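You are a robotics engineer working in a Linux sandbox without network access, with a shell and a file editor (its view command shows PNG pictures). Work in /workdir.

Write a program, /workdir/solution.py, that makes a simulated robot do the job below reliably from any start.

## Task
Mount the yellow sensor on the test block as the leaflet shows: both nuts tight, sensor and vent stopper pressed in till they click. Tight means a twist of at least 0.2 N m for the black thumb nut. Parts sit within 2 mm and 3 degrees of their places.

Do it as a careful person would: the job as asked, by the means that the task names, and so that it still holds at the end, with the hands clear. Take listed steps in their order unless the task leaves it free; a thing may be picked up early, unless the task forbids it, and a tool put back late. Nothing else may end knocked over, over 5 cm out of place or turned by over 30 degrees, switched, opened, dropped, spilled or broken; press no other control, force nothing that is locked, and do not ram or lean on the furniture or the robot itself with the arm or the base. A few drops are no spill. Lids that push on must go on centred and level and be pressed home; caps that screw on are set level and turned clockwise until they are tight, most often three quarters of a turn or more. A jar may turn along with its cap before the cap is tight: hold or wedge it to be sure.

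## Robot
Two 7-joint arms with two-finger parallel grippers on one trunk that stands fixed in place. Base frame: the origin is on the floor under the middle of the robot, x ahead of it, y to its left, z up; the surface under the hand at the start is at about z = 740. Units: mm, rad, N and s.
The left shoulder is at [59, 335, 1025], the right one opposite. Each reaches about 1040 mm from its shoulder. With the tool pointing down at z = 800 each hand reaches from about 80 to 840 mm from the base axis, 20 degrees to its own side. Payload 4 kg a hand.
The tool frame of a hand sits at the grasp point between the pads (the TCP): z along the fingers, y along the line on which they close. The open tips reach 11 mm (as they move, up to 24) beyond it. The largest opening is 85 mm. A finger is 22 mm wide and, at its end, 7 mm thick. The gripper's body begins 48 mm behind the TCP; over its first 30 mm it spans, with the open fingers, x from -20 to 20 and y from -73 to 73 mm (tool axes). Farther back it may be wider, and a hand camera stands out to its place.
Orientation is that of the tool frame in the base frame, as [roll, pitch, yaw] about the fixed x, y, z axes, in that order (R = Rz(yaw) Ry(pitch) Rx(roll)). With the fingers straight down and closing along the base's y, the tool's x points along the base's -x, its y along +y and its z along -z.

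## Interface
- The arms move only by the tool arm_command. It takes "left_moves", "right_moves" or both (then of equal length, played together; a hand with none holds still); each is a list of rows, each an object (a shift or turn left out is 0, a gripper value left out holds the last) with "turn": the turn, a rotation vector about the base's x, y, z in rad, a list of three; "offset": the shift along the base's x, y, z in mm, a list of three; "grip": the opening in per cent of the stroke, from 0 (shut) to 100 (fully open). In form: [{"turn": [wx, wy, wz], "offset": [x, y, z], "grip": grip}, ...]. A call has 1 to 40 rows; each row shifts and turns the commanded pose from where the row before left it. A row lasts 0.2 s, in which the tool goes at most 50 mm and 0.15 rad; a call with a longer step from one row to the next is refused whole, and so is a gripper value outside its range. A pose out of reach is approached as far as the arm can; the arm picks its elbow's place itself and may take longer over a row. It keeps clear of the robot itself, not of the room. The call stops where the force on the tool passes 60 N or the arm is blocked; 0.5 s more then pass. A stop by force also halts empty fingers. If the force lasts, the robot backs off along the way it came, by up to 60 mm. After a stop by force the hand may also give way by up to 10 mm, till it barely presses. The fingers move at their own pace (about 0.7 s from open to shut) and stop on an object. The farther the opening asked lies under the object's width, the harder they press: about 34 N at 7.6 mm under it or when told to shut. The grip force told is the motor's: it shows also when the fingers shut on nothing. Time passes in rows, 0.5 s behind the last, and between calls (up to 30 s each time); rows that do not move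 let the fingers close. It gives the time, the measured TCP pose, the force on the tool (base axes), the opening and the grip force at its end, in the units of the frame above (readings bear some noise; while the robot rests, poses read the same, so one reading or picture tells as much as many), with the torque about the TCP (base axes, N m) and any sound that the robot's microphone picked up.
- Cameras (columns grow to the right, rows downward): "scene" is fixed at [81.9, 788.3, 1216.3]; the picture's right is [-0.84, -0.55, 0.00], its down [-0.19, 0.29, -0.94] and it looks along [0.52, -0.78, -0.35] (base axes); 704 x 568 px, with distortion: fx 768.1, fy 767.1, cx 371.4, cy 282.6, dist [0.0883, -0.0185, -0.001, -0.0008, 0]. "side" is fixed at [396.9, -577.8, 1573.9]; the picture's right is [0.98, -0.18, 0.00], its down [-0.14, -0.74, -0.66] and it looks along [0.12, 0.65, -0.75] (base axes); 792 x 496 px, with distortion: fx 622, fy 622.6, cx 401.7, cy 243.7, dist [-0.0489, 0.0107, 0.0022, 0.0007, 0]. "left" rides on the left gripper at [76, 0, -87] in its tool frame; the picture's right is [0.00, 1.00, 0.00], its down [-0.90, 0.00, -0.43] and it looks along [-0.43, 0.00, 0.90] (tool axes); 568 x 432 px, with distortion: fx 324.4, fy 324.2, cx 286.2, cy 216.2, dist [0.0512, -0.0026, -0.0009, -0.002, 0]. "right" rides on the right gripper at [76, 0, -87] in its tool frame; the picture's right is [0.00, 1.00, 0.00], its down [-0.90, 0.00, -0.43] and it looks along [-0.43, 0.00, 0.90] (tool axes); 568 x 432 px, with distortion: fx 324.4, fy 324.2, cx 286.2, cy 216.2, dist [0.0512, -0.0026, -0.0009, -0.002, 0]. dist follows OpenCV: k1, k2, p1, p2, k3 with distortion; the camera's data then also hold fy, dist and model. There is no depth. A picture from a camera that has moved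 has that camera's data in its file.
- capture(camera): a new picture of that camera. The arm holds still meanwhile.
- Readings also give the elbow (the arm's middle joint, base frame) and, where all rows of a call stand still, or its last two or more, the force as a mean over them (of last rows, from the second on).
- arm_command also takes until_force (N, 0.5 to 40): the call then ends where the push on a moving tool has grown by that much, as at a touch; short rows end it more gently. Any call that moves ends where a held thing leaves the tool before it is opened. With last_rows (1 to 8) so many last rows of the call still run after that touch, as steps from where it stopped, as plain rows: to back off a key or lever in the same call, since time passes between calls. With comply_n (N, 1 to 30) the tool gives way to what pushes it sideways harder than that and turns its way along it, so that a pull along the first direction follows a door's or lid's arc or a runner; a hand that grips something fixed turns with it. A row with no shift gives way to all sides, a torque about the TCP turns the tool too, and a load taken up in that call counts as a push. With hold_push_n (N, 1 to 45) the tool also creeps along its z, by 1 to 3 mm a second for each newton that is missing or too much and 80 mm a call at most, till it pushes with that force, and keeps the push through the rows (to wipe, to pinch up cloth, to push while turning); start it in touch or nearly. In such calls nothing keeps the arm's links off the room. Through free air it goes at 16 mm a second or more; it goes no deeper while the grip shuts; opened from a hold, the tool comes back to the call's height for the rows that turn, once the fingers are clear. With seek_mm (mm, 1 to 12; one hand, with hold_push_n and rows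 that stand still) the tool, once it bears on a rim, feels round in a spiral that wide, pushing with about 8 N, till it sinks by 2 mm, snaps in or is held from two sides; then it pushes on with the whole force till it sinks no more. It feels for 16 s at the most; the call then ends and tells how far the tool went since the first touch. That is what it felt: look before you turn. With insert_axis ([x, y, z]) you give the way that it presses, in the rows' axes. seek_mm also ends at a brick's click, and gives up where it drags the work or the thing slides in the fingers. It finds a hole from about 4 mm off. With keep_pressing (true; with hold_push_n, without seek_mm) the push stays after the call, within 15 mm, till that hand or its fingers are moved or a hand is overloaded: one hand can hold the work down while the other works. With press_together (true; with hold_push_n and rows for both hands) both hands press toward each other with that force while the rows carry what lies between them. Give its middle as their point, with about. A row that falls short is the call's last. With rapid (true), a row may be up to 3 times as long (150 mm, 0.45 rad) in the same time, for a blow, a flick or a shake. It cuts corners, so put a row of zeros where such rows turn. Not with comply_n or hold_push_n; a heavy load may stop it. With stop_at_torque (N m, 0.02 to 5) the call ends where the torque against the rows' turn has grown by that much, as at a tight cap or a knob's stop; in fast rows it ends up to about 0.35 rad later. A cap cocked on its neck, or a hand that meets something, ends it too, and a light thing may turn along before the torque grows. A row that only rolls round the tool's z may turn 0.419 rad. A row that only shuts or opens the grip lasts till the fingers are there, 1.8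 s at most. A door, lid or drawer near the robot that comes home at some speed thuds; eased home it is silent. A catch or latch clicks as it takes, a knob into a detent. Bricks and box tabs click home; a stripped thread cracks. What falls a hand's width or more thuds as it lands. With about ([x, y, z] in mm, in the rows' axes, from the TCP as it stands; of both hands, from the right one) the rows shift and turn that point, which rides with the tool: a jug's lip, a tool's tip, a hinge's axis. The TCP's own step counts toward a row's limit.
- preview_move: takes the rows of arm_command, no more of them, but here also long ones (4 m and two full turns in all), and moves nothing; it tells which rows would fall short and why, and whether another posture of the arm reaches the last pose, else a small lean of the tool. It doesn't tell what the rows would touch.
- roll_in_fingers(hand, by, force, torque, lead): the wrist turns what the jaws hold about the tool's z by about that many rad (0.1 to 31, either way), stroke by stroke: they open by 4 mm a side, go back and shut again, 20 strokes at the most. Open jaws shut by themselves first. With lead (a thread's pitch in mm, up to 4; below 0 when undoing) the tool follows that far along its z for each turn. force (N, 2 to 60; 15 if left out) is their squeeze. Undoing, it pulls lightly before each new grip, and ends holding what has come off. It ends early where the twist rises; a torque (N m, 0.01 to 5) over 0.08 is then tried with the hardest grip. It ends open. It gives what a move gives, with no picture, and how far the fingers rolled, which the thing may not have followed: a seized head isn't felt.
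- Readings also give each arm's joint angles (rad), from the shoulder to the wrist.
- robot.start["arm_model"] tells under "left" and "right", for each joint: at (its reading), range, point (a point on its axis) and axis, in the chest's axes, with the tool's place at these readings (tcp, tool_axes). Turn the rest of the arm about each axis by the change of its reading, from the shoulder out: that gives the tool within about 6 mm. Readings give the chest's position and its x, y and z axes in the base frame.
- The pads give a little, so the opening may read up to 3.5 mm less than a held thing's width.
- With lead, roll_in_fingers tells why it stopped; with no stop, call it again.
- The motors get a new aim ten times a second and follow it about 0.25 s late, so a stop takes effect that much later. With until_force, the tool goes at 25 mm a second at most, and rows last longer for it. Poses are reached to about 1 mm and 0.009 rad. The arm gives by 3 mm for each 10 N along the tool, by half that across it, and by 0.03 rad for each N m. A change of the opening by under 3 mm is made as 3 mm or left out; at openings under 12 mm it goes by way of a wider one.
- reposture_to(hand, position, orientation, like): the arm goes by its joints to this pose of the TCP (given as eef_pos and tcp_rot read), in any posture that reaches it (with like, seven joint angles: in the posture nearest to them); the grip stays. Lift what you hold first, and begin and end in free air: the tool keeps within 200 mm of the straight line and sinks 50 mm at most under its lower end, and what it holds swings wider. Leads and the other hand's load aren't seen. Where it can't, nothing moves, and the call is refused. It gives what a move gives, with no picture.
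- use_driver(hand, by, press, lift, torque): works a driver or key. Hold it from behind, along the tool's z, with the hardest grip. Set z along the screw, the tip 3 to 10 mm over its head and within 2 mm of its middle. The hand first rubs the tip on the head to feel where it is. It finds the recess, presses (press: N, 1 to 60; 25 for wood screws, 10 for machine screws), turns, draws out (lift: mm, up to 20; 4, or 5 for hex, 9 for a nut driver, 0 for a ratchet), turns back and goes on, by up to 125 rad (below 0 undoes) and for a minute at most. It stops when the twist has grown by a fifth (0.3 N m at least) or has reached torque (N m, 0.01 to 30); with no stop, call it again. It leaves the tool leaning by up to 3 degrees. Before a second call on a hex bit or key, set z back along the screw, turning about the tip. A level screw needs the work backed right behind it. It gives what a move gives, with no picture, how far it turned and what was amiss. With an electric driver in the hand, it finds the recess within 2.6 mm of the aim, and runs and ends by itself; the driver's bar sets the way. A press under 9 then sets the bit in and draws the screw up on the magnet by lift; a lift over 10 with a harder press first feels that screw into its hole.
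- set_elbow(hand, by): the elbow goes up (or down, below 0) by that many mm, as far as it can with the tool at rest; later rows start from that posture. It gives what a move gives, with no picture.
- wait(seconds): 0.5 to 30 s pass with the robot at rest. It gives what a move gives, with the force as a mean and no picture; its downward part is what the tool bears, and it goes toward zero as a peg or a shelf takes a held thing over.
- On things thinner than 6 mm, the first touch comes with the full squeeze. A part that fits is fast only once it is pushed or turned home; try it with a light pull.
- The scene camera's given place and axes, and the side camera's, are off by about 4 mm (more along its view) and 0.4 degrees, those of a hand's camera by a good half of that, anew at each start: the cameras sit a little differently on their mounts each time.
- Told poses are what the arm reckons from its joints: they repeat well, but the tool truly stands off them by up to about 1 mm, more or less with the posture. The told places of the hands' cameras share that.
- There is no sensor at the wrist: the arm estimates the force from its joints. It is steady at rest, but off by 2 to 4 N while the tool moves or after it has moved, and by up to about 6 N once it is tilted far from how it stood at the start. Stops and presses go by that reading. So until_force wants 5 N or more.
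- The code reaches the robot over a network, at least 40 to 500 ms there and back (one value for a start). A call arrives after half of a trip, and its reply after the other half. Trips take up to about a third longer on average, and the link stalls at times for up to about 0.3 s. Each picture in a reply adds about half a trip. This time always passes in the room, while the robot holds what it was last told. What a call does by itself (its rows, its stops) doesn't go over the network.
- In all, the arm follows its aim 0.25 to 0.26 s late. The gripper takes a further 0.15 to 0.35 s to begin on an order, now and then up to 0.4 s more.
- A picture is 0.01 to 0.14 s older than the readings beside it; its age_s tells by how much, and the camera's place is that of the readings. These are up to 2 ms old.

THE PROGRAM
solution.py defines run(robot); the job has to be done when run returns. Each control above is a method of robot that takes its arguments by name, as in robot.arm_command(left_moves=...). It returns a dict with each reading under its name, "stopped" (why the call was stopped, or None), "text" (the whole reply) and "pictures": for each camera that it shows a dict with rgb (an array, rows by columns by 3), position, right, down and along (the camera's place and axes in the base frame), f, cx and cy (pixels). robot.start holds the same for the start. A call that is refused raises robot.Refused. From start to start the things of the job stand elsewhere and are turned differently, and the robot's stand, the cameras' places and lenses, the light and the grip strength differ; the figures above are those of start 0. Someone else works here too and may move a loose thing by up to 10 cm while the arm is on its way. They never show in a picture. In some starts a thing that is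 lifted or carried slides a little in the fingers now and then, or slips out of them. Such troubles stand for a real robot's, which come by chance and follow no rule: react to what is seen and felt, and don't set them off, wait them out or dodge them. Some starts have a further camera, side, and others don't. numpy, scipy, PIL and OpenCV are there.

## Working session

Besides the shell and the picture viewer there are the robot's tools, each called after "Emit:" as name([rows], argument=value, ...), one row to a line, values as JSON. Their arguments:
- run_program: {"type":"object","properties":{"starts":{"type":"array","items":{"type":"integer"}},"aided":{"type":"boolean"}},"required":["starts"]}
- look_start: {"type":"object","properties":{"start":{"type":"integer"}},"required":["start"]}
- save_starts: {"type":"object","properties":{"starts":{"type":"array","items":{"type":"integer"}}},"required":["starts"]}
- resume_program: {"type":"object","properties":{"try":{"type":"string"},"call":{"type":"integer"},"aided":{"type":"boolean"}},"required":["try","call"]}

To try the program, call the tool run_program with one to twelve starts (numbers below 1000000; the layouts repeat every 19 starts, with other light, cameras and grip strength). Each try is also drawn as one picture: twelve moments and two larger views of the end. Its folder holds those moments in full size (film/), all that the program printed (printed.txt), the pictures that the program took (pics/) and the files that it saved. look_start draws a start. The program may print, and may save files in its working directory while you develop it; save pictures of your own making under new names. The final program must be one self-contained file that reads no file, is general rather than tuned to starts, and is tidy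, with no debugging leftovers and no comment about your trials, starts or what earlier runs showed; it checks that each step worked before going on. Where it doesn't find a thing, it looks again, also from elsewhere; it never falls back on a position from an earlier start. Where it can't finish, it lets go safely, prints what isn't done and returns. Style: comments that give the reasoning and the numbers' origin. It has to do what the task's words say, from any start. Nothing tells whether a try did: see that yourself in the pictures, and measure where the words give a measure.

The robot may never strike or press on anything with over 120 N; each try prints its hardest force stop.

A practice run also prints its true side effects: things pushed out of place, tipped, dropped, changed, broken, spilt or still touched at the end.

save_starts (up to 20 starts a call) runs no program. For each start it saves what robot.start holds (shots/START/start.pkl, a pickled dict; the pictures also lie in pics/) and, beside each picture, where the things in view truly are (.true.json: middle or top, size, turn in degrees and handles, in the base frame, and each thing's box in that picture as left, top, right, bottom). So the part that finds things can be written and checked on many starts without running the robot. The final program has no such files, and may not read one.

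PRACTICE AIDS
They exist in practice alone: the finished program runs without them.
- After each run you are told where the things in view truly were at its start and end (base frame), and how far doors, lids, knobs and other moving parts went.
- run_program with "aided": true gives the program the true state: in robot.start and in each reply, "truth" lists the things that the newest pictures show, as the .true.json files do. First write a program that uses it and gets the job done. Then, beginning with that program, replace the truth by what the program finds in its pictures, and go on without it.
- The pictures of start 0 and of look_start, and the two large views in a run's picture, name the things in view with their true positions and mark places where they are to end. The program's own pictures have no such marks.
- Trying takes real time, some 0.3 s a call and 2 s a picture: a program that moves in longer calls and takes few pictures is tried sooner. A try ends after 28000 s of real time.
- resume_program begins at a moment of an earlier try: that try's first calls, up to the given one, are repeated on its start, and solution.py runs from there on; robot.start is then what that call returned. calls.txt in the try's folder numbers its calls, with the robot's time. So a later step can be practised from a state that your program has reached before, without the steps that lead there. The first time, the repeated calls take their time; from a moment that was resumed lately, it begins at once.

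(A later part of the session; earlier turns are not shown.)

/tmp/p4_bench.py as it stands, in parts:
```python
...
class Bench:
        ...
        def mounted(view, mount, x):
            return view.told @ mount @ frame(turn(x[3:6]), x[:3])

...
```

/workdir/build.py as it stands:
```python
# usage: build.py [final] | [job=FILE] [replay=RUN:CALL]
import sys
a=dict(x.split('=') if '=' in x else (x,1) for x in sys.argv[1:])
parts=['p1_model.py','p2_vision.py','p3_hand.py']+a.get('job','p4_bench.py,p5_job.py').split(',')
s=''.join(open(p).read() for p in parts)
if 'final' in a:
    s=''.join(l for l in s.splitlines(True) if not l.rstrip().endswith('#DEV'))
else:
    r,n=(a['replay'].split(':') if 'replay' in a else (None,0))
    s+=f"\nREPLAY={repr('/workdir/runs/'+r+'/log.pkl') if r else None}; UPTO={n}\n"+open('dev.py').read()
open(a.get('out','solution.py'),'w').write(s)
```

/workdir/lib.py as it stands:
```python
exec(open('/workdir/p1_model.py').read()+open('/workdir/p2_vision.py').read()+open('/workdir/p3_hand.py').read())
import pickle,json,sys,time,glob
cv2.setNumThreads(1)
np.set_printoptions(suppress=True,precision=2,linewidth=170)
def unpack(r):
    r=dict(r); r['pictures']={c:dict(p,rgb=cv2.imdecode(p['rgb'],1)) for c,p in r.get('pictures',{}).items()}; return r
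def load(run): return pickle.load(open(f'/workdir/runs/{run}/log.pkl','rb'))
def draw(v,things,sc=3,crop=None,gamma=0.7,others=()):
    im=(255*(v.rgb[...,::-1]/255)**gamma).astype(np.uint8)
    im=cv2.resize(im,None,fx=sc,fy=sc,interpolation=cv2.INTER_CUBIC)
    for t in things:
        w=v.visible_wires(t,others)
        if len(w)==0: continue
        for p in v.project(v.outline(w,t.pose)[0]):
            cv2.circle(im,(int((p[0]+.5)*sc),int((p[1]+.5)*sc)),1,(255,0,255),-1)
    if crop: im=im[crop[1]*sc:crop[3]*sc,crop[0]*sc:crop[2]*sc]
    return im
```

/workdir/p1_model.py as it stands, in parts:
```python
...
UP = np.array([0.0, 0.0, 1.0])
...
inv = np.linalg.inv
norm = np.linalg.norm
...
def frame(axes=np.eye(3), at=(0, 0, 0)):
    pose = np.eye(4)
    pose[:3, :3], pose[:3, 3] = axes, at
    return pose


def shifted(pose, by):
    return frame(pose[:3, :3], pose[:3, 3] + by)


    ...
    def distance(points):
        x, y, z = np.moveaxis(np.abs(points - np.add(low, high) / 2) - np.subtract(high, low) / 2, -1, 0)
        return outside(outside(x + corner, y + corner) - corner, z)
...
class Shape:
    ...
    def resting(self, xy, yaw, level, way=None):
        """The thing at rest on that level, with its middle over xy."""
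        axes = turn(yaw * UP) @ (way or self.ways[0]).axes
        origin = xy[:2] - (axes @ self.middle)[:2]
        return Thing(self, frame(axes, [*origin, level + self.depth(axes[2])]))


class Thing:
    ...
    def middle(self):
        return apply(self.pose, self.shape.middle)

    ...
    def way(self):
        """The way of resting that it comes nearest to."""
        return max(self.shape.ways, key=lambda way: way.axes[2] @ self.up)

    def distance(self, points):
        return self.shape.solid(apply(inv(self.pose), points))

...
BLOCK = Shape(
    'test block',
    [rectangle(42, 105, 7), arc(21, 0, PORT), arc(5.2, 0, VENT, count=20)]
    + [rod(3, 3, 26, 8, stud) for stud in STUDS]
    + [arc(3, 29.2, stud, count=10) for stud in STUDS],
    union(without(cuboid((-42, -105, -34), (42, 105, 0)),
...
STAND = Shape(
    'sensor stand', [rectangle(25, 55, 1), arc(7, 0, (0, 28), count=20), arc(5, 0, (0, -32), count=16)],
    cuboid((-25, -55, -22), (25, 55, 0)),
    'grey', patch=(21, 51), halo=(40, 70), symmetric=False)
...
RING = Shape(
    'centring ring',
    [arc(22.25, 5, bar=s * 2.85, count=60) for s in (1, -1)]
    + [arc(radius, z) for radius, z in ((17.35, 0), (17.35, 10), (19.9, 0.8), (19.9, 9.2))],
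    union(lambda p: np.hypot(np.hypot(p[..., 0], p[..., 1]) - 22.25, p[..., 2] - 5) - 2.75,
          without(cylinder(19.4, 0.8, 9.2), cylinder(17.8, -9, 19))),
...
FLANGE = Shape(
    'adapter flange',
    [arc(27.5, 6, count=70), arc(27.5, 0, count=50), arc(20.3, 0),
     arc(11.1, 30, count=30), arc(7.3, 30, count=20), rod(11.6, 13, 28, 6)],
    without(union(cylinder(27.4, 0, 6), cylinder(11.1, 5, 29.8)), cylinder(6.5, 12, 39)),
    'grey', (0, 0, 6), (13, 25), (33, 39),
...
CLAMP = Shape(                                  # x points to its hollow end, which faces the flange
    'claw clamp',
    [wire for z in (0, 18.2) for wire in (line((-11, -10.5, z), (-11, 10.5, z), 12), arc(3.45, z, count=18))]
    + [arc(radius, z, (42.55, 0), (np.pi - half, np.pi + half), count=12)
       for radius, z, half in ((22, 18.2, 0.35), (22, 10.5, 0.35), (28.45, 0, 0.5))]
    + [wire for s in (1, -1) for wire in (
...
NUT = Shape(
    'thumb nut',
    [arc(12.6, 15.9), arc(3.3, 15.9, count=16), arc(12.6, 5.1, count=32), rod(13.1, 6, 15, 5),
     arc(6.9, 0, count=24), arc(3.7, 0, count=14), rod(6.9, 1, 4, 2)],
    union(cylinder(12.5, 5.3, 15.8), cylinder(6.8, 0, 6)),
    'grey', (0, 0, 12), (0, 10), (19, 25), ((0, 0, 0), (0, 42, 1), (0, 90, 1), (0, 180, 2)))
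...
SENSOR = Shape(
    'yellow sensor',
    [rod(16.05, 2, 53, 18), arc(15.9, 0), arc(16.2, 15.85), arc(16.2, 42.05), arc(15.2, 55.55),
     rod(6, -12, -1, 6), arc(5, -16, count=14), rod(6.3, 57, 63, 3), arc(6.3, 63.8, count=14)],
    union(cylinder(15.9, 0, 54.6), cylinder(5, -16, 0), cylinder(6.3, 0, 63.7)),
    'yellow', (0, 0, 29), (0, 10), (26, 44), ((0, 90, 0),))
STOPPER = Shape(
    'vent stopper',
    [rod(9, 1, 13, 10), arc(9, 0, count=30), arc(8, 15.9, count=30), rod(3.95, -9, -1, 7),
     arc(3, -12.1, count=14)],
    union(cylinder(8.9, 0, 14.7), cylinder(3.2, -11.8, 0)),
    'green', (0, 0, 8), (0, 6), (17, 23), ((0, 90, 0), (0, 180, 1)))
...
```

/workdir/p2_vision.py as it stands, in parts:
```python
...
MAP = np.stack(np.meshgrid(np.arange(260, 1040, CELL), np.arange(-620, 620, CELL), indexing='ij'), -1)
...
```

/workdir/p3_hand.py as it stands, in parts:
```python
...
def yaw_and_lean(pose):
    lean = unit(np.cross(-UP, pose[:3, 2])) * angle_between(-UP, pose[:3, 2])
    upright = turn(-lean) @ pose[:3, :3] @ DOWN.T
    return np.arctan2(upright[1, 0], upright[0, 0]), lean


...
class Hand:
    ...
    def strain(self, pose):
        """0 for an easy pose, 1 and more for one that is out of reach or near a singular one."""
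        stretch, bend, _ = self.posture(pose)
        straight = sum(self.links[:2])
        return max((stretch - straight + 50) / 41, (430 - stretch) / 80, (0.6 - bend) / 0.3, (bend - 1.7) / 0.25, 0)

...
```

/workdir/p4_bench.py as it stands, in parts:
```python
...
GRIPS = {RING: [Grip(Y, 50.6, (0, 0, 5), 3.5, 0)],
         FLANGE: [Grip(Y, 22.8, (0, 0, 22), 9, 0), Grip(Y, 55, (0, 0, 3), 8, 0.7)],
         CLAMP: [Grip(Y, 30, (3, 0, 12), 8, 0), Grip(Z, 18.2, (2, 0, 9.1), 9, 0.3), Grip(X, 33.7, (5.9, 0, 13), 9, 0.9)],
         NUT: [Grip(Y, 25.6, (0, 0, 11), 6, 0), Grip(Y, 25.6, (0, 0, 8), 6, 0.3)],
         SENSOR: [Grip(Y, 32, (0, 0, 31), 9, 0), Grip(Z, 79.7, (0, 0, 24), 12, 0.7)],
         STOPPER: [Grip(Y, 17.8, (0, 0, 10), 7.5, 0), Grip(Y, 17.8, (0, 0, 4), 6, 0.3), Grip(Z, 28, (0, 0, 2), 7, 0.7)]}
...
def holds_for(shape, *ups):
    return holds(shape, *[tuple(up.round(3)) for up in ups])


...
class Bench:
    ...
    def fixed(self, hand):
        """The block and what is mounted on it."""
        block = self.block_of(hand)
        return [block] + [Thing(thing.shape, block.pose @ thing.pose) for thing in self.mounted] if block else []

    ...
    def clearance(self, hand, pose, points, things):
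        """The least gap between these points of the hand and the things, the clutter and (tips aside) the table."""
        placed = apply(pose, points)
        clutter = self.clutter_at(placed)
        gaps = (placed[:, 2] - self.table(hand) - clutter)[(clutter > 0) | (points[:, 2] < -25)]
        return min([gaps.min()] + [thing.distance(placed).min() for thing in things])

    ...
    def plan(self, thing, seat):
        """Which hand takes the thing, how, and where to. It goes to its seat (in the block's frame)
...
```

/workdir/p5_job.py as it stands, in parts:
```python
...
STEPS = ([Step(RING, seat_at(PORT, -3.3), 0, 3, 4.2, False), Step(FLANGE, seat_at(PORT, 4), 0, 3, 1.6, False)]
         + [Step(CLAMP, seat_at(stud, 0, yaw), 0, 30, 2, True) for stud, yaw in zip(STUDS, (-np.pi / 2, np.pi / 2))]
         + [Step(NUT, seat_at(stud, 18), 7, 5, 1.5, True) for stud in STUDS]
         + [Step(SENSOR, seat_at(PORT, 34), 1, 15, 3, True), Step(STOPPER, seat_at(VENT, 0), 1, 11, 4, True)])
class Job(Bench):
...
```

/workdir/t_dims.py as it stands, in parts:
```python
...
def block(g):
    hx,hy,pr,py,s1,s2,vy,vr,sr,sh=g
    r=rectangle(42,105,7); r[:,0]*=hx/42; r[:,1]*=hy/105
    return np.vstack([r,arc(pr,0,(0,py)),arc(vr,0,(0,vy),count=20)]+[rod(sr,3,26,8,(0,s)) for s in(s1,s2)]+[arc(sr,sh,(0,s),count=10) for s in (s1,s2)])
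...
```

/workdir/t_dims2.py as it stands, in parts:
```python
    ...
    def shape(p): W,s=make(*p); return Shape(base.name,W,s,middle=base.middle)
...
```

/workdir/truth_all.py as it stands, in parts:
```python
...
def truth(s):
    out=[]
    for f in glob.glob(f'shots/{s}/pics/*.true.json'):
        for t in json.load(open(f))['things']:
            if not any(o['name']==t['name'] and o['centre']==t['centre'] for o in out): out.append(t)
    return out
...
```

```bash
cd /workdir; sed -n 150,202p p4_bench.py; cat truth_all.py | head -30; cat x_drop.py
```

```text
        """Out on its own side, beyond the other hand's work."""
        return tool_pose((380, hand.sign * 480, 1020), hand.sign * np.pi / 2)

    def park(self, hand):
        if norm((hand.pose - self.parking(hand))[:3, 3]) > 5:
            self.fly(hand, self.parking(hand))

    def travel(self, hand, goal, opening=None):
        self.park(self.hands[1 - self.hands.index(hand)])
        return self.fly(hand, goal, opening)

    def fly(self, hand, goal, opening=None):
        """Take the hand to the goal; tells whether it got there. If a joint came to its stop or the
        hand met something, it tries once more from higher up and from its usual posture."""
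        if hand.move(*self.flight(hand, goal, opening, 15), step=48, grip=opening):
            return True
        say('FLY short', (hand.pose - goal)[:3, 3], REC.last['stopped'], round(hand.strain(goal), 2))  #DEV
        hand.rise(80, step=35)
        hand.reposture(hand.aim)
        return hand.move(*self.flight(hand, goal, opening, 60), step=48, grip=opening)

    def flight(self, hand, goal, opening, margin):
        """Poses up, across and down, with the hand and what it holds by the margin over all things
        near the way. A held thing is carried no higher, and at half the speed."""
        points = np.vstack([hand_points(hand.opening), finger_points(opening or hand.opening)]
                           + ([hand.held.cloud[::5]] if hand.held else []))
        things = [(thing, thing.cloud[:, 2].max()) for thing in self.fixed(hand) + self.loose]
        way = np.array([hand.aim] + hand.path(hand.aim, goal, 25 if hand.held else 35, hand.joints[6])[0])
        heights = way[:, 2, 3].copy()
        if hand.held:
            heights[1:-1] = 0
        for k, pose in enumerate(way):
            placed = apply(pose, points)
            ground = self.table(hand) + self.clutter_at(placed)
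            for thing, top in things:
                near = thing.distance(np.c_[placed[:, :2], np.full(len(placed), thing.middle[2] - 8)]) < 25
                ground[near] = np.maximum(ground[near], top)
            heights[k] = max(heights[k], pose[2, 3] + margin + (ground - placed[:, 2]).max())
        apart = norm(way[:, None, :2, 3] - way[None, :, :2, 3], axis=-1)
        way[:, 2, 3] = (heights - apart).max(1)                 # climbs at 45 degrees
        poses = list(way) + [goal]
        return [pose for pose, last in zip(poses, [hand.aim] + poses) if np.abs(pose - last).max() > 1e-3] or [goal]

    # ------------------------------------------------------------------------ looking

    def look_at(self, hand, point, yaw, distance=180):
        """A picture of the point, as nearly upright, at that yaw and at that distance as the arm's
        reach and the things around allow. From 180 mm a pixel is 0.55 mm."""
        outward = np.cross(unit((point - hand.shoulder) * (1, 1, 0)), UP)
        options = []
        for spin, lean, back in itertools.product((0, np.pi / 2, -np.pi / 2, np.pi), np.arange(6) * 0.13, (0, 40, 80)):
            pose = camera_at(point, distance + back, yaw + spin, lean * outward)
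            options.append((5 * max(hand.strain(pose) - 0.8, 0) + lean + abs(spin) / 2 + back / 100, pose))
import json,glob
def truth(s):
    out=[]
    for f in glob.glob(f'shots/{s}/pics/*.true.json'):
        for t in json.load(open(f))['things']:
            if not any(o['name']==t['name'] and o['centre']==t['centre'] for o in out): out.append(t)
    return out
if __name__=='__main__':
    for s in range(19):
        T=sorted(truth(s),key=lambda t:t['name'])
        print(s,' '.join(f"{t['name'].split()[-1][:4]}({t['centre'][0]:.0f},{t['centre'][1]:.0f},{t['yaw']:.0f})" for t in T))


# experiment: open the fingers somewhere along each carry, then take the pictures a search would take
BLOB = Shape('blob', [arc(25, 0)], cylinder(22, -12, 16))
def run(robot):
    job = Job(robot); job.last_seen = np.array([600, 0, TABLE])
    stored = []; look0 = Hand.look; cmd0 = Hand.command; S = {'drop': False}
    def look(s):
        v = look0(s); stored.append((s, s.aim.copy(), v, REC.n)); return v
    Hand.look = look
    job.survey()
    Hand.look = look0
    rng = np.random.default_rng(int(abs(robot.start['pictures']['left']['f']) * 1000))
    def command(s, rows, aim=None, **o):
        if S['drop'] and s.held and len(rows) > 3:
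            S['drop'] = False
            k = int(rng.integers(int(len(rows) * 0.35), len(rows)))
            rows = rows[:k + 3]; rows[max(k - 1, 0)]['grip'] = percent(s.opening + 14)
            s.note(robot.arm_command(**{s.side + '_moves': rows}))
            raise Dropped
        return cmd0(s, rows, aim, **o)
    Hand.command = command
    out = []; keep = rng.random() < 0.6
    steps = [(RING, seat_at(PORT, -3.3), 3, 3.5), (FLANGE, seat_at(PORT, 4), 3, 1.5), (CLAMP, seat_at(STUDS[0], 0, -np.pi / 2), 30, 2), (CLAMP, seat_at(STUDS[1], 0, np.pi / 2), 30, 2),
             (NUT, seat_at(STUDS[0], 25), 5, 1), (NUT, seat_at(STUDS[1], 25), 5, 1), (STOPPER, seat_at(VENT, 0), 12, 5), (SENSOR, seat_at(PORT, 34), 16, 4)]
    try:
      for shape, seat, entry, slack in steps:
        try:
            if shape in (RING, FLANGE) and keep:
                job.mount(shape, seat, entry, slack); continue
            plan = job.fetch(shape, seat); hand = plan.hand
            job.park(job.hands[1 - job.hands.index(hand)])
            tr = [t for t in REC.last['truth'] if shape.name in t['name']]
            name = min(tr, key=lambda t: norm(np.array(t['centre']) - hand.pose[:3, 3]))
            S['drop'] = True
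            job.travel(hand, shifted(job.aim_for(hand, hand.block.pose @ seat, plan.place), (entry + 12) * UP))
            hand.grip(hand.opening + 14); raise Dropped
        except Dropped:
            hand = next(h for h in job.hands if h.held); S['drop'] = False
        except Trouble as t:
            print(t); continue
        lost = apply(hand.pose, hand.held.middle); hand.held = None
        hand.move(shifted(hand.pose, 50 * UP))
        ring = np.array([[lost[0] + x, lost[1] + y, TABLE + 15] for x in range(-100, 101, 25) for y in range(-100, 101, 25)])
        wide = []
        for h, pose, v, n in sorted(stored, key=lambda r: -r[2].shows(ring).mean())[:2]:
            job.travel(h, pose, FULL_OPENING); h.look(); wide.append((n, REC.n, h.side))
        tr = [t for t in REC.last['truth'] if shape.name in t['name']]
        known = [t.middle for t in job.loose if t.shape is shape] + [t.middle for t in job.fixed(hand) if t.shape is BLOB and t.pose[3, 3] == 1 and False] + [o['truth']['centre'] for o in out if o['name'] == shape.name]
        tr = [t for t in tr if all(norm((np.array(t['centre']) - k)[:2]) > 12 for k in known)]
        if not tr:
            print(shape.name, 'lost from', lost); continue
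        t = tr[0]; c = np.array(t['centre']); close = []
        if c[2] > 730:
            h = job.hands[int(c[1] < 0)]; anchor = c + np.r_[rng.normal(0, 3, 2), 0]
            for side in (1, -1):
                job.travel(h, job.viewpoint(h, anchor, side * h.sign * np.pi / 2), FULL_OPENING); h.look(); close.append((REC.n, h.side))
            t = min([t for t in REC.last['truth'] if shape.name in t['name']], key=lambda t: norm(t['centre'] - c))
        out.append(dict(name=shape.name, lost=lost, wide=wide, close=close, truth=t, all=REC.last['truth'], mounts={h.side: h.mount_error for h in job.hands}, blocks={h.side: h.block.pose for h in job.hands if h.block},
                        mounted=[(m.shape.name, m.pose) for m in job.mounted], loose=[(m.shape.name, m.pose) for m in job.loose], clutter=job.clutter))
        print(shape.name[-5:], (lost - job.block.middle).round(), '->', (t['centre'] - job.block.middle).round(), t['tilt'])
        job.mounted.append(Thing(BLOB, inv(job.block.pose) @ frame(at=t['centre'])))
    finally:
        _pk.dump(out, open('drops.pkl', 'wb'))
```

```bash
cd /workdir; cat > t_plan.py <<'EOF'
exec(open('lib.py').read()); exec(open('p4_bench.py').read()); exec(open('p5_job.py').read())
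from truth_all import truth
def say(*a): print(*a)
N={'centring ring':RING,'adapter flange':FLANGE,'claw clamp':CLAMP,'black thumb nut':NUT,'yellow sensor':SENSOR,'vent stopper':STOPPER,'sensor stand':STAND}
ST={1:(770,190),5:(770,140),10:(695,215),12:(720,190),15:(720,190),16:(720,190),17:(815,194),18:(770,190)}
def bench(s):
    class R: start=pickle.load(open(f'shots/{s}/start.pkl','rb'))
    b=Job(R); T=[t for t in truth(s) if t['name'] in N]
    if s in ST and not any(t['name']=='sensor stand' for t in T): T.append(dict(name='sensor stand',centre=[*ST[s],0],yaw=-90))
    for t in T:
        sh=N[t['name']]; yaw=np.radians(t['yaw']+(180 if sh is CLAMP else 90 if sh is STAND else 0)); c=np.array(t['centre'][:2],float)
        if sh.lying: c+=(5 if sh is SENSOR else 6)*np.array([np.cos(yaw),np.sin(yaw)])
        b.loose.append(sh.resting(c,yaw,740))
        if sh is STAND: b.block=Thing(BLOCK,frame(np.eye(3),(*(c-(140,125)),774)))
    for h in b.hands: h.block=b.block
    P=np.dstack([MAP,np.full(MAP.shape[:2],745)])
    b.bare=(b.block.distance(P)>0)&(MAP[...,0]>300)&(np.abs(MAP[...,1])<450)
    return b
def chain(b,th,seat):
    o=''
    for k in range(4):
        p=b.plan(th,seat)
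        if not p: return o+'NONE'
        o+=f'{p.hand.side[0]}{p.cost:.1f}'
        if not p.stage: return o
        th.pose=p.stage.pose; o+='>'
    return o+'LOOP'
if __name__=='__main__':
  for s in map(int,sys.argv[1:]):
    b=bench(s); out=[];t0=time.time()
    for st in STEPS:
        c=[t for t in b.loose if t.shape is st.shape]
        if c:
            th=c[0]; out.append(st.shape.name.split()[1][:3]+':'+chain(b,th,shifted(st.seat,st.proud*UP))); b.loose.remove(th)
        b.mounted.append(Thing(st.shape,st.seat))
    print(s,f'{time.time()-t0:.0f}s',' '.join(out))
EOF
cat > /tmp/h.py <<'EOF'
exec(open('lib.py').read()); exec(open('p4_bench.py').read())
for sh in GRIPS:
    for w in sh.ways:
        t0=time.time(); H=holds_for(sh,w.axes[2]); S=[h for h in H if h.suits_seat]
        print(sh.name,w.axes[2],len(H),len(S),[round(h.cost,2) for h in H[:2]],[(round(h.cost,2),inv(h.pose)[:3,3].round(1).tolist()) for h in S[:2]], [ (len(holds_for(sh,w.axes[2],l.axes[2])),l.handlings) for l in sh.ways if l.handlings<w.handlings],f'{time.time()-t0:.1f}s')
EOF
python3 /tmp/h.py
```

```text
centring ring [0. 0. 1.] 15 1 [np.float64(0.0), np.float64(0.2)] [(np.float64(0.0), [-0.0, 0.0, 21.9])] [] 0.0s
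adapter flange [0. 0. 1.] 57 1 [np.float64(0.0), np.float64(0.13)] [(np.float64(0.0), [-0.0, 0.0, 36.7])] [] 0.0s
adapter flange [-0.57  0.    0.82] 259 2 [np.float64(0.04), np.float64(0.04)] [(np.float64(0.61), [-0.0, 0.0, 36.7]), (np.float64(0.61), [0.0, -0.0, 36.7])] [(136, 0)] 0.2s
adapter flange [-0.83  0.   -0.56] 176 0 [np.float64(0.48), np.float64(0.48)] [] [(0, 0), (44, 0.5)] 0.1s
adapter flange [-0.  0. -1.] 76 0 [np.float64(0.7), np.float64(0.83)] [] [(0, 0), (0, 0.5), (76, 1)] 0.1s
claw clamp [0. 0. 1.] 268 2 [np.float64(0.0), np.float64(0.0)] [(np.float64(0.0), [3.0, 0.0, 27.2]), (np.float64(0.0), [3.0, -0.0, 27.2])] [] 0.1s
claw clamp [1. 0. 0.] 280 0 [np.float64(0.0), np.float64(0.0)] [] [(24, 0)] 0.2s
claw clamp [-0.91  0.    0.42] 255 0 [np.float64(0.05), np.float64(0.05)] [] [(59, 0)] 0.2s
claw clamp [-0.  0. -1.] 100 0 [np.float64(0.25), np.float64(0.25)] [] [(0, 0), (6, 1), (0, 1)] 0.1s
claw clamp [0. 1. 0.] 292 0 [np.float64(0.3), np.float64(0.3)] [] [(27, 0), (27, 1), (17, 1)] 0.2s
claw clamp [-0. -1.  0.] 292 0 [np.float64(0.3), np.float64(0.3)] [] [(27, 0), (27, 1), (17, 1)] 0.3s
thumb nut [0. 0. 1.] 105 1 [np.float64(0.0), np.float64(0.13)] [(np.float64(0.0), [-0.0, 0.0, 28.5])] [] 0.0s
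thumb nut [-0.67  0.    0.74] 249 2 [np.float64(0.06), np.float64(0.06)] [(np.float64(0.73), [-0.0, 0.0, 28.5]), (np.float64(0.73), [0.0, -0.0, 28.5])] [(143, 0)] 0.2s
thumb nut [-1.  0.  0.] 280 0 [np.float64(0.0), np.float64(0.0)] [] [(34, 0)] 0.1s
thumb nut [-0.  0. -1.] 60 0 [np.float64(0.26), np.float64(0.3)] [] [(0, 0), (0, 1), (9, 1)] 0.1s
yellow sensor [-1.  0.  0.] 556 3 [np.float64(0.0), np.float64(0.0)] [(np.float64(0.52), [-12.1, -0.0, 38.0]), (np.float64(0.65), [-11.1, -0.0, 39.5])] [] 0.2s
vent stopper [-1.  0.  0.] 438 1 [np.float64(0.0), np.float64(0.0)] [(np.float64(0.89), [-18.2, -0.0, 20.5])] [] 0.2s
vent stopper [-0.  0. -1.] 149 0 [np.float64(0.25), np.float64(0.3)] [] [(12, 0)] 0.1s
```

```bash
cd /workdir; (python3 t_plan.py 0 1 2 3 4 5 6 7 8 9 > /tmp/a.txt 2>&1 &) ; python3 t_plan.py 10 11 12 13 14 15 16 17 18 > /tmp/b.txt 2>&1; sleep 5; cat /tmp/a.txt /tmp/b.txt; grep -n "STOPPER\|SENSOR" old2/p4_bench.py | head
```

```text
0 3s rin:l1.1 fla:l0.2 cla:l0.5 cla:l2.7>l0.4 nut:r2.2>l0.3 nut:r2.2>l0.3 sen:l0.8 sto:l2.0
1 3s rin:l1.1 fla:l0.2 cla:l2.9>l0.4 cla:r0.5 nut:l0.3 nut:r0.5 sen:l3.2>r0.7 sto:l1.9
2 1s rin:r3.6>r1.1 fla:l0.2 cla:r0.7 cla:r0.5 nut:r0.2 nut:r0.3 sen:l0.8 sto:l2.1
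3 1s rin:l1.1 fla:r0.8 cla:l0.7 cla:r0.5 nut:l0.2 nut:r0.3 sen:r2.9 sto:l1.9
4 4s rin:r1.1 fla:l0.5 cla:l3.7>l0.6 cla:r0.4 nut:r1.4 nut:r2.3>r0.2 sen:l0.8 sto:l6.2>r1.8
5 3s rin:l1.1 fla:l2.5>l0.2 cla:r2.6>l0.5 cla:r0.4 nut:l0.2 nut:r0.2 sen:l2.8>l0.8 sto:l3.6>r1.8
6 3s rin:r1.1 fla:l0.3 cla:r2.6>r0.5 cla:r2.7>r0.4 nut:l0.3 nut:r0.3 sen:l0.8 sto:l5.1>r2.0
7 1s rin:l1.4 fla:r0.2 cla:l0.4 cla:r2.7>r0.7 nut:r0.3 nut:r0.2 sen:l0.8 sto:r2.4
8 1s rin:l1.1 fla:l0.2 cla:r0.5 cla:r0.4 nut:r0.3 nut:r0.2 sen:l0.8 sto:l3.7>r1.9
9 2s rin:r1.1 fla:r2.4>r0.2 cla:r1.8 cla:l0.4 nut:r0.2 nut:r0.2 sen:l3.4>l0.8 sto:l2.0
10 2s rin:l1.1 fla:l0.3 cla:l0.4 cla:l0.7 nut:l0.2 nut:r0.5 sen:l0.8 sto:l3.9>r1.8
11 2s rin:l1.1 fla:l0.2 cla:l0.4 cla:r0.4 nut:l0.2 nut:r0.2 sen:r3.0>l0.7 sto:l3.1
12 3s rin:l1.1 fla:l0.2 cla:l0.5 cla:r3.4>r0.4 nut:l0.5 nut:r0.2 sen:r0.8 sto:r4.5>l2.0
13 3s rin:r1.1 fla:l0.2 cla:r0.5 cla:r3.6>r0.5 nut:r0.4 nut:r0.2 sen:l0.9 sto:l5.1>l2.0
14 1s rin:r1.1 fla:l0.2 cla:r0.6 cla:r0.5 nut:r0.2 nut:r0.2 sen:l0.8 sto:l3.0
15 1s rin:l1.1 fla:r0.2 cla:r0.8 cla:r0.5 nut:l0.2 nut:r0.2 sen:l0.8 sto:l2.2
16 4s rin:l1.1 fla:l0.3 cla:r0.8 cla:r0.6 nut:r0.8 nut:r0.2 sen:l0.8 sto:r7.3>l2.0
17 3s rin:l1.1 fla:l2.5>l0.2 cla:l0.5 cla:r2.4>l0.7 nut:r1.9>l0.3 nut:r2.2>l0.6 sen:l0.8 sto:l2.1
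18 2s rin:l1.1 fla:l0.2 cla:r2.2>l0.6 cla:r0.6 nut:r2.3>l0.4 nut:r0.5 sen:r2.3>l0.8 sto:r3.6>r1.9
9:WANTED = {STAND: 1, SENSOR: 1, RING: 1, FLANGE: 1, CLAMP: 2, STOPPER: 1, NUT: 2}
68:         SENSOR: holds(SENSOR, (0, 32, (2, 0, 16.2), 4), (np.pi / 2, 79.7, (-5, 0, 16.2), 4)),
69:         STOPPER: holds(STOPPER, (0, 17.8, (2, 0, 9), 1.5), (np.pi / 2, 28, (-6, 0, 9), 2))}
```

```bash
cd /workdir; cat > t_plan2.py <<'EOF'
__name__='x'; exec(open('t_plan.py').read())
def desc(p): return f"{p.hand.side[0]} c{p.cost:.1f} h{p.hold.cost:.1f} w{p.hold.width} lean {np.degrees([norm(yaw_and_lean(q)[1]) for q in (p.pick,p.place)]).round()} gap {b.clearance(p.hand,p.pick,p.hold.points,[t for t in b.loose+b.fixed(p.hand) if t is not p.thing]):.1f} strain {p.hand.strain(p.pick):.2f} {p.hand.strain(p.place):.2f} at {p.thing.middle[:2].round()} stage {p.stage and (p.stage.middle[:2].round(),p.stage.way.handlings)}"
for s in (4,6,13,16):
    b=bench(s)
    for st in STEPS[:-1]:
        c=[t for t in b.loose if t.shape is st.shape]
        if c: b.loose.remove(c[0])
        b.mounted.append(Thing(st.shape,st.seat))
    th=[t for t in b.loose if t.shape is STOPPER][0]
    for k in range(3):
        p=b.plan(th,STEPS[-1].seat); print(s,desc(p))
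        if not p.stage: break
        th.pose=p.stage.pose
rng=np.random.default_rng(0)
for i,st in enumerate(STEPS):
  if i in (3,5): continue
  for w in st.shape.ways[1:]:
    out=[];t0=time.time()
    for s,where in ((0,'t'),(2,'t'),(7,'t'),(0,'b'),(2,'b')):
        b=bench(s)
        for q in STEPS[:i]:
            c=[t for t in b.loose if t.shape is q.shape]
            if c: b.loose.remove(c[0])
            b.mounted.append(Thing(q.shape,q.seat))
        b.loose.remove([t for t in b.loose if t.shape is st.shape][0])
        for _ in range(500):
            xy=b.block.middle[:2]+(rng.uniform(-120,120,2) if where=='t' else rng.uniform(-1,1,2)*(28,90))
            th=st.shape.resting(xy,rng.uniform(0,6.3),740 if where=='t' else 774,w)
            if min(o.distance(th.cloud).min() for o in b.loose+b.fixed(b.hands[0]))>-0.1: break
        b.loose.append(th); out.append(chain(b,th,shifted(st.seat,st.proud*UP)))
    print(st.shape.name,w.axes[2],' | '.join(out),f'{time.time()-t0:.0f}s')
EOF
python3 t_plan2.py
```

```text
4 l c6.6 h1.2 w28 lean [8. 8.] gap 3.4 strain 0.11 0.00 at [760. 178.] stage (array([530., 320.]), 0)
4 r c2.2 h0.9 w17.8 lean [30. 60.] gap 42.6 strain 0.00 0.00 at [530. 320.] stage None
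6 l c5.5 h1.1 w17.8 lean [38. 38.] gap 10.0 strain 0.32 0.00 at [767.  -4.] stage (array([470.,   0.]), 0)
6 r c2.4 h0.9 w17.8 lean [30. 60.] gap 42.6 strain 0.21 0.00 at [470.   0.] stage None
13 l c5.6 h1.0 w17.8 lean [17. 17.] gap 9.0 strain 0.40 0.00 at [720.   6.] stage (array([470.,   0.]), 0)
13 l c2.5 h0.9 w17.8 lean [30. 60.] gap 13.4 strain 0.00 0.00 at [470.   0.] stage None
16 r c7.7 h1.6 w28 lean [30. 30.] gap 1.6 strain 0.00 0.00 at [516. 168.] stage (array([440., 240.]), 0)
16 l c2.4 h0.9 w17.8 lean [30. 60.] gap 35.1 strain 0.00 0.00 at [440. 240.] stage None
adapter flange [-0.57  0.    0.82] r2.3>l0.2 | l0.9 | l1.3 | l1.3 | r1.0 2s
adapter flange [-0.83  0.   -0.56] l9.9>r3.7>r2.0>l0.2 | l5.2>r3.7>l0.9 | r4.7>r0.8 | l4.8>l1.6 | l5.0>l0.9 7s
adapter flange [-0.  0. -1.] r5.6>r3.7>r2.1>l0.2 | l5.6>l3.7>l0.8 | l5.4>l3.7>r1.0 | r5.5>r3.7>r2.1>l0.2 | r5.4>r3.7>r0.8 11s
claw clamp [1. 0. 0.] r3.2>l0.4 | l5.1>r2.8>r0.4 | r4.8>l2.8>l0.4 | l4.4>l2.9>l0.5 | l3.7>l0.4 5s
claw clamp [-0.91  0.    0.42] l2.6>l0.4 | l2.7>l0.4 | l3.4>l0.4 | r6.9>l2.5>l0.4 | l2.8>l0.4 4s
claw clamp [-0.  0. -1.] l8.1>r5.7>r2.8>l0.4 | r7.4>r5.8>r2.9>r0.4 | l7.1>l5.7>l2.8>l0.4 | l8.5>l5.7>l2.9>l0.5 | r8.0>r2.8>r0.4 9s
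claw clamp [0. 1. 0.] r3.7>l0.4 | r3.8>l0.4 | l3.8>l0.4 | r10.3>r3.7>l0.4 | r4.4>l0.4 5s
claw clamp [-0. -1.  0.] r5.8>l2.9>l0.5 | r4.5>l0.4 | r6.9>r3.6>l0.4 | l8.4>r3.1>l0.5 | r4.5>l0.4 8s
thumb nut [-0.67  0.    0.74] l1.2 | r2.5>r0.2 | r2.3>l0.2 | l4.3>l0.4 | l6.7>l1.0 8s
thumb nut [-1.  0.  0.] NONE | l4.6>l1.0 | r8.4>r1.0 | l9.2>l2.6>l0.2 | l5.0>l0.2 11s
thumb nut [-0.  0. -1.] r5.8>r2.6>l0.2 | l5.8>l2.6>l0.2 | r7.2>l5.6>l2.6>r0.2 | r7.4>r2.6>l0.2 | l7.5>l2.6>l0.2 19s
vent stopper [-0.  0. -1.] l5.2>r4.6>r1.9 | r5.4>l4.7>r1.9 | r4.9>r1.9 | l5.0>r4.6>r1.9 | l5.5>l4.7>r1.9 37s
```

```bash
cd /workdir; python3 build.py; python3 -c "import solution"
```

```text
(no output)
```

Emit:
run_program(starts=[0,4], aided=true)

```text
start 0: the program ran to its end; ended at 782 s after 335 calls; force stops 0; side effects: none; picture: runs/021_start0/film.png
truly, at the start (base frame, mm): centring ring middle [493.0, 49.0, 745.0], turned -60.0 degrees; adapter flange middle [673.0, 326.0, 755.0], turned -147.0 degrees; claw clamp middle [418.0, -34.0, 749.0], turned -99.0 degrees; claw clamp middle [766.0, 5.0, 749.0], turned -40.0 degrees; black thumb nut middle [754.0, -143.0, 748.0], turned 97.0 degrees; black thumb nut middle [771.0, -255.0, 748.0], turned -82.0 degrees; yellow sensor middle [504.0, 150.0, 756.0], turned -67.0 degrees; vent stopper middle [519.0, 213.0, 749.0], turned -120.0 degrees; sensor stand middle [770.0, 240.0, 751.0], turned -90.0 degrees
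truly, at the end (base frame, mm): centring ring middle [640.0, 123.0, 779.0], turned -39.0 degrees; adapter flange middle [640.0, 123.0, 796.0], turned -142.0 degrees; claw clamp middle [425.0, -30.0, 749.0], turned -100.0 degrees; claw clamp middle [630.0, 166.0, 785.0], turned 91.0 degrees; black thumb nut middle [754.0, -143.0, 748.0], turned 97.0 degrees; black thumb nut middle [771.0, -255.0, 748.0], turned -82.0 degrees; yellow sensor middle [504.0, 150.0, 756.0], turned -67.0 degrees; vent stopper middle [519.0, 213.0, 749.0], turned -120.0 degrees; silver end plate middle [480.0, -560.0, 755.0], turned -90.0 degrees; black middle plate middle [480.0, -680.0, 745.0], turned -90.0 degrees; thin stator middle [580.0, -680.0, 749.0], turned -90.0 degrees; red scrap tray middle [660.0, 610.0, 754.0], turned -90.0 degrees; thick stator middle [680.0, -680.0, 753.0], turned -90.0 degrees
Stopped: the claw clamp does not go into its place. Not mounted: claw clamp, thumb nut, thumb nut, yellow sensor, vent stopper
cpu 48 calls 335

start 4: the program ran to its end; ended at 832 s after 215 calls; force stops 0; side effects: none; picture: runs/021_start4/film.png
truly, at the start (base frame, mm): centring ring middle [452.0, 69.0, 745.0], turned 10.0 degrees; adapter flange middle [699.0, 71.0, 755.0], turned -57.0 degrees; claw clamp middle [775.0, 92.0, 749.0], turned 89.0 degrees; claw clamp middle [580.0, -109.0, 749.0], turned -29.0 degrees; black thumb nut middle [767.0, -290.0, 748.0], turned -98.0 degrees; black thumb nut middle [747.0, -40.0, 748.0], turned -29.0 degrees; yellow sensor middle [585.0, 336.0, 756.0], turned 62.0 degrees; vent stopper middle [761.0, 172.0, 749.0], turned 103.0 degrees; sensor stand middle [720.0, 190.0, 751.0], turned -90.0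 degrees
truly, at the end (base frame, mm): centring ring middle [580.0, 80.0, 776.0], turned -4.0 degrees; adapter flange middle [580.0, 81.0, 793.0], turned -58.0 degrees; claw clamp middle [579.0, 44.0, 783.0], turned -90.0 degrees; claw clamp middle [579.0, 116.0, 783.0], turned 90.0 degrees; black thumb nut middle [580.0, 38.0, 800.0], turned -114.0 degrees; black thumb nut middle [580.0, 122.0, 800.0], turned 29.0 degrees; yellow sensor middle [580.0, 81.0, 832.0], turned -119.0 degrees; vent stopper middle [580.0, -12.0, 776.0], turned -49.0 degrees; silver end plate middle [430.0, -610.0, 755.0], turned -90.0 degrees; red scrap tray middle [610.0, 560.0, 754.0], turned -90.0 degrees; black middle plate middle [430.0, -730.0, 745.0], turned -90.0 degrees; thin stator middle [530.0, -730.0, 749.0], turned -90.0 degrees; thick stator middle [630.0, -730.0, 753.0], turned -90.0 degrees
cpu 53 calls 215
```

```bash
cd /workdir; cut -c1-230 runs/021_start0/trace.txt | head -70
```

```text
[23] right calibrated 0.89 [-0.13 -0.37  0.09] [-4.25  1.04 -0.05] block [629.25 115.24 774.13]
[32] left calibrated 0.87 [ 0.04 -0.04  0.05] [-0.44 -0.49 -0.02] block [630.98 114.71 775.12]
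[32] survey [('opper', 0.61)] []
[34] centring ring left 0.85 [493.94  48.16 748.11] 0.68 err [ 0.9 -0.8  1.1] w 50.6 lean [0. 0.] stage None
[37]   grip 49.2 19.8
[40]   in hand 0.62 0.62 [-0.77  0.    0.52] true [0.8 0.2 1.1] (630,130,791 y-45 t0)
[42]   lowered [-0.17 -0.11  1.34] [-1.6  0.2  5.4]
[46]   sits 0.8 [ 0.28  0.41 -0.87] [-0.2 -0.2  0. ] (631,130,776 y-45 t0)
[48] adapter flange left 0.0 [674.35 325.69 747.17] 0.82 err [ 1.3 -0.3  1.2] w 22.8 lean [0. 0.] stage None
[51]   grip 22.3 20.1
[54]   in hand 0.73 0.73 [-0.55  0.02  0.33] true [ 0.5 -0.3  1.2] (631,131,808 y-162 t0)
[56]   lowered [ 0.34  0.73 -0.77] [0.  0.6 1.7]
[58]   again [ 0.64 -0.07 -0.77] [0.8 0.5 2.1]
[62]   sits 0.71 [ 1.26  0.15 -0.24] [-0.17 -0.4   0.  ] (631,130,793 y-163 t0)
[64] claw clamp left 2.45 [767.05   3.55 753.13] 0.83 err [ 0.5 -1.   1.1] w 30 lean [22. 22.] stage (array([ 530., -120.]), 0)
[67]   grip 29.9 19.8
[70]   in hand 0.86 0.87 [-0.91  0.02  0.28] true [ 1.3 -1.   1.2] (418,-34,749 y-99 t0) (529,-118,774 y-90 t0)
[76] claw clamp left 0.2 [ 530.75 -119.99  753.11] 0.88 err [ 0.8 -0.2  1.1] w 30 lean [0. 0.] stage None
[79]   grip 29.9 19.8
[82]   in hand 0.83 0.85 [-0.35  0.01  0.75] true [ 1.6 -0.4 -0.1] (418,-34,749 y-99 t0) (631,167,826 y89 t0)
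[84]   lowered [ 0.95  0.69 29.86] [ 0.9  0.6 -0.4]
[85]   seek [-1.05 -0.81  8.56] [0.7 1.2 1.6] it sank and bears again, or is held from
[86]   seek [-0.95 -1.21 -0.94] [0.5 1.3 2. ] it sank and bears again, or is held from
[90]   sits 0.9 [ 0.89  0.09 -0.72] [ 0.1  -0.   -0.25] (418,-34,749 y-99 t0) (630,166,783 y90 t0)
[92] claw clamp left 0.14 [419.02 -35.22 753.12] 0.79 err [ 1.1 -0.5  1.1] w 30 lean [0. 0.] stage None
[95]   grip 29.9 19.2
[98]   in hand 0.8 0.81 [ 0.09 -0.03  0.63] true [ 0.7 -1.   0.2] (631,95,825 y-90 t0) (630,166,783 y90 t0)
[100]   lowered [-0.01  0.07 12.44] [1.3 0.3 0.4]
[101]   seek [-1.81  0.07 11.74] [1.  0.5 1. ] it sank and bears again, or is held from
[104]   in hand 0.75 0.75 [-0.65  0.01  0.34] true [ 0.9 -1.2 -0.4] (631,94,826 y-90 t1) (630,166,784 y90 t4)
[106]   lowered [-0.13 -0.53 11.5 ] [0.5 1.2 1.4]
[107]   seek [-1.93 -1.03 11.7 ] [ 3.3 -0.8  0.8] it sank and bears again, or is held from
[110]   in hand 0.71 0.71 [-0.12 -0.02  0.1 ] true [ 0.5 -1.4 -0.5] (631,95,827 y-90 t1) (630,166,784 y90 t4)
[112]   lowered [-0.77  0.64 29.02] [1.7 0.6 1.3]
[113]   seek [-0.07 -0.56 11.32] [1.3 0.4 1.2] it sank and bears again, or is held from
[114]   seek [-1.67 -0.36 11.02] [ 1.2 -1.3  1.2] it sank and bears again, or is held from
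[117]   in hand 0.69 0.69 [-0.06  0.03 -0.07] true [ 0.7 -1.9 -0.5] (419,-34,775 y-99 t1) (630,166,784 y90 t4)
[123] claw clamp left 0.14 [419.93 -34.46 753.12] 0.8 err [ 1.1 -0.7  1.1] w 30 lean [0. 0.] stage None
[126]   grip 29.9 20.0
[129]   in hand 0.77 0.78 [-0.44 -0.03  0.81] true [ 1.1 -1.4  0.5] (630,95,825 y-90 t0) (630,166,784 y90 t4)
[131]   lowered [-0.18  0.3  12.17] [0.1 0.7 0.9]
[132]   seek [-1.18  0.   11.87] [0.9 0.9 1.3] it sank and bears again, or is held from
[135]   in hand 0.7 0.71 [-0.7   0.02  0.37] true [ 1.2 -2.1 -0.1] (631,95,826 y-90 t1) (630,166,784 y90 t4)
[137]   lowered [-0.13 -0.96 11.49] [ 1.3 -0.6  1.1]
[138]   seek [-1.73 -0.56 11.49] [2.2 0.4 0.2] it sank and bears again, or is held from
[141]   in hand 0.72 0.72 [-0.21 -0.03  0.18] true [ 0.9 -1.5 -0.1] (630,95,826 y-90 t1) (630,166,784 y90 t4)
[143]   lowered [ 0.29 -0.55 10.9 ] [ 1.3 -0.6  0.9]
[144]   seek [-1.61 -0.65 10.8 ] [ 3.2 -1.1  0.4] it sank and bears again, or is held from
[147]   in hand 0.64 0.64 [-0.05  0.01 -0.02] true [ 0.6 -1.7 -0.3] (420,-34,775 y-99 t2) (630,166,784 y90 t4)
[153] claw clamp left 0.14 [421.   -33.77 753.12] 0.8 err [ 1.1 -1.   1.1] w 30 lean [0. 0.] stage None
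[156]   grip 29.9 19.4
[159]   in hand 0.77 0.78 [-0.35 -0.03  0.69] true [ 0.4 -0.3  0.6] (631,94,825 y-90 t0) (630,166,784 y90 t4)
[161]   lowered [-0.04  0.11 12.42] [0.9 0.3 0.2]
[162]   seek [-1.84 -0.09 12.22] [2.5 0.6 0.8] it sank and bears again, or is held from
[165]   in hand 0.77 0.77 [-0.31  0.01  0.24] true [ 0.9 -1.8  0.8] (630,95,825 y-90 t0) (630,166,784 y89 t4)
[167]   lowered [ 0.29  0.11 12.08] [ 0.2 -0.2  1.6]
[168]   seek [-1.51 -0.19 11.68] [ 1.8 -0.4  1.9] it sank and bears again, or is held from
[171]   in hand 0.78 0.78 [-0.44 -0.01  0.16] true [ 0.8 -2.1  0.1] (631,95,826 y-90 t1) (630,166,784 y90 t4)
[173]   lowered [ 0.07 -0.58 11.46] [ 0.9 -0.3  1.6]
[174]   seek [-1.43 -0.48 10.96] [ 0.7 -0.4  1.1] it sank and bears again, or is held from
[177]   in hand 0.64 0.65 [-0.29 -0.02  0.03] true [ 0.5 -1.3 -0.3] (421,-33,775 y-99 t2) (630,166,784 y90 t4)
[183] claw clamp left 0.14 [421.54 -33.19 753.12] 0.81 err [ 0.7 -0.5  1.1] w 30 lean [0. 0.] stage None
[186]   grip 29.9 19.5
[189]   in hand 0.77 0.78 [-0.33  0.01  0.76] true [ 1.6 -0.9  0.6] (631,95,824 y-90 t0) (630,166,784 y90 t4)
[191]   lowered [-0.23 -0.03 12.34] [ 0.5 -1.   0.4]
[192]   seek [-1.83  0.17 11.84] [0.6 0.1 0.8] it sank and bears again, or is held from
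[195]   in hand 0.73 0.74 [-0.64  0.    0.28] true [ 1.  -1.7 -0.2] (631,94,826 y-90 t1) (630,166,784 y90 t4)
[197]   lowered [-0.05 -0.5  11.65] [ 0.5 -0.5  1.4]
[198]   seek [-1.25 -0.3  11.35] [ 1.7 -0.2  1.9] it sank and bears again, or is held from
[201]   in hand 0.68 0.68 [-0.38 -0.04  0.24] true [ 0.9 -2.  -0.6] (630,95,826 y-90 t2) (630,166,784 y90 t4)
```

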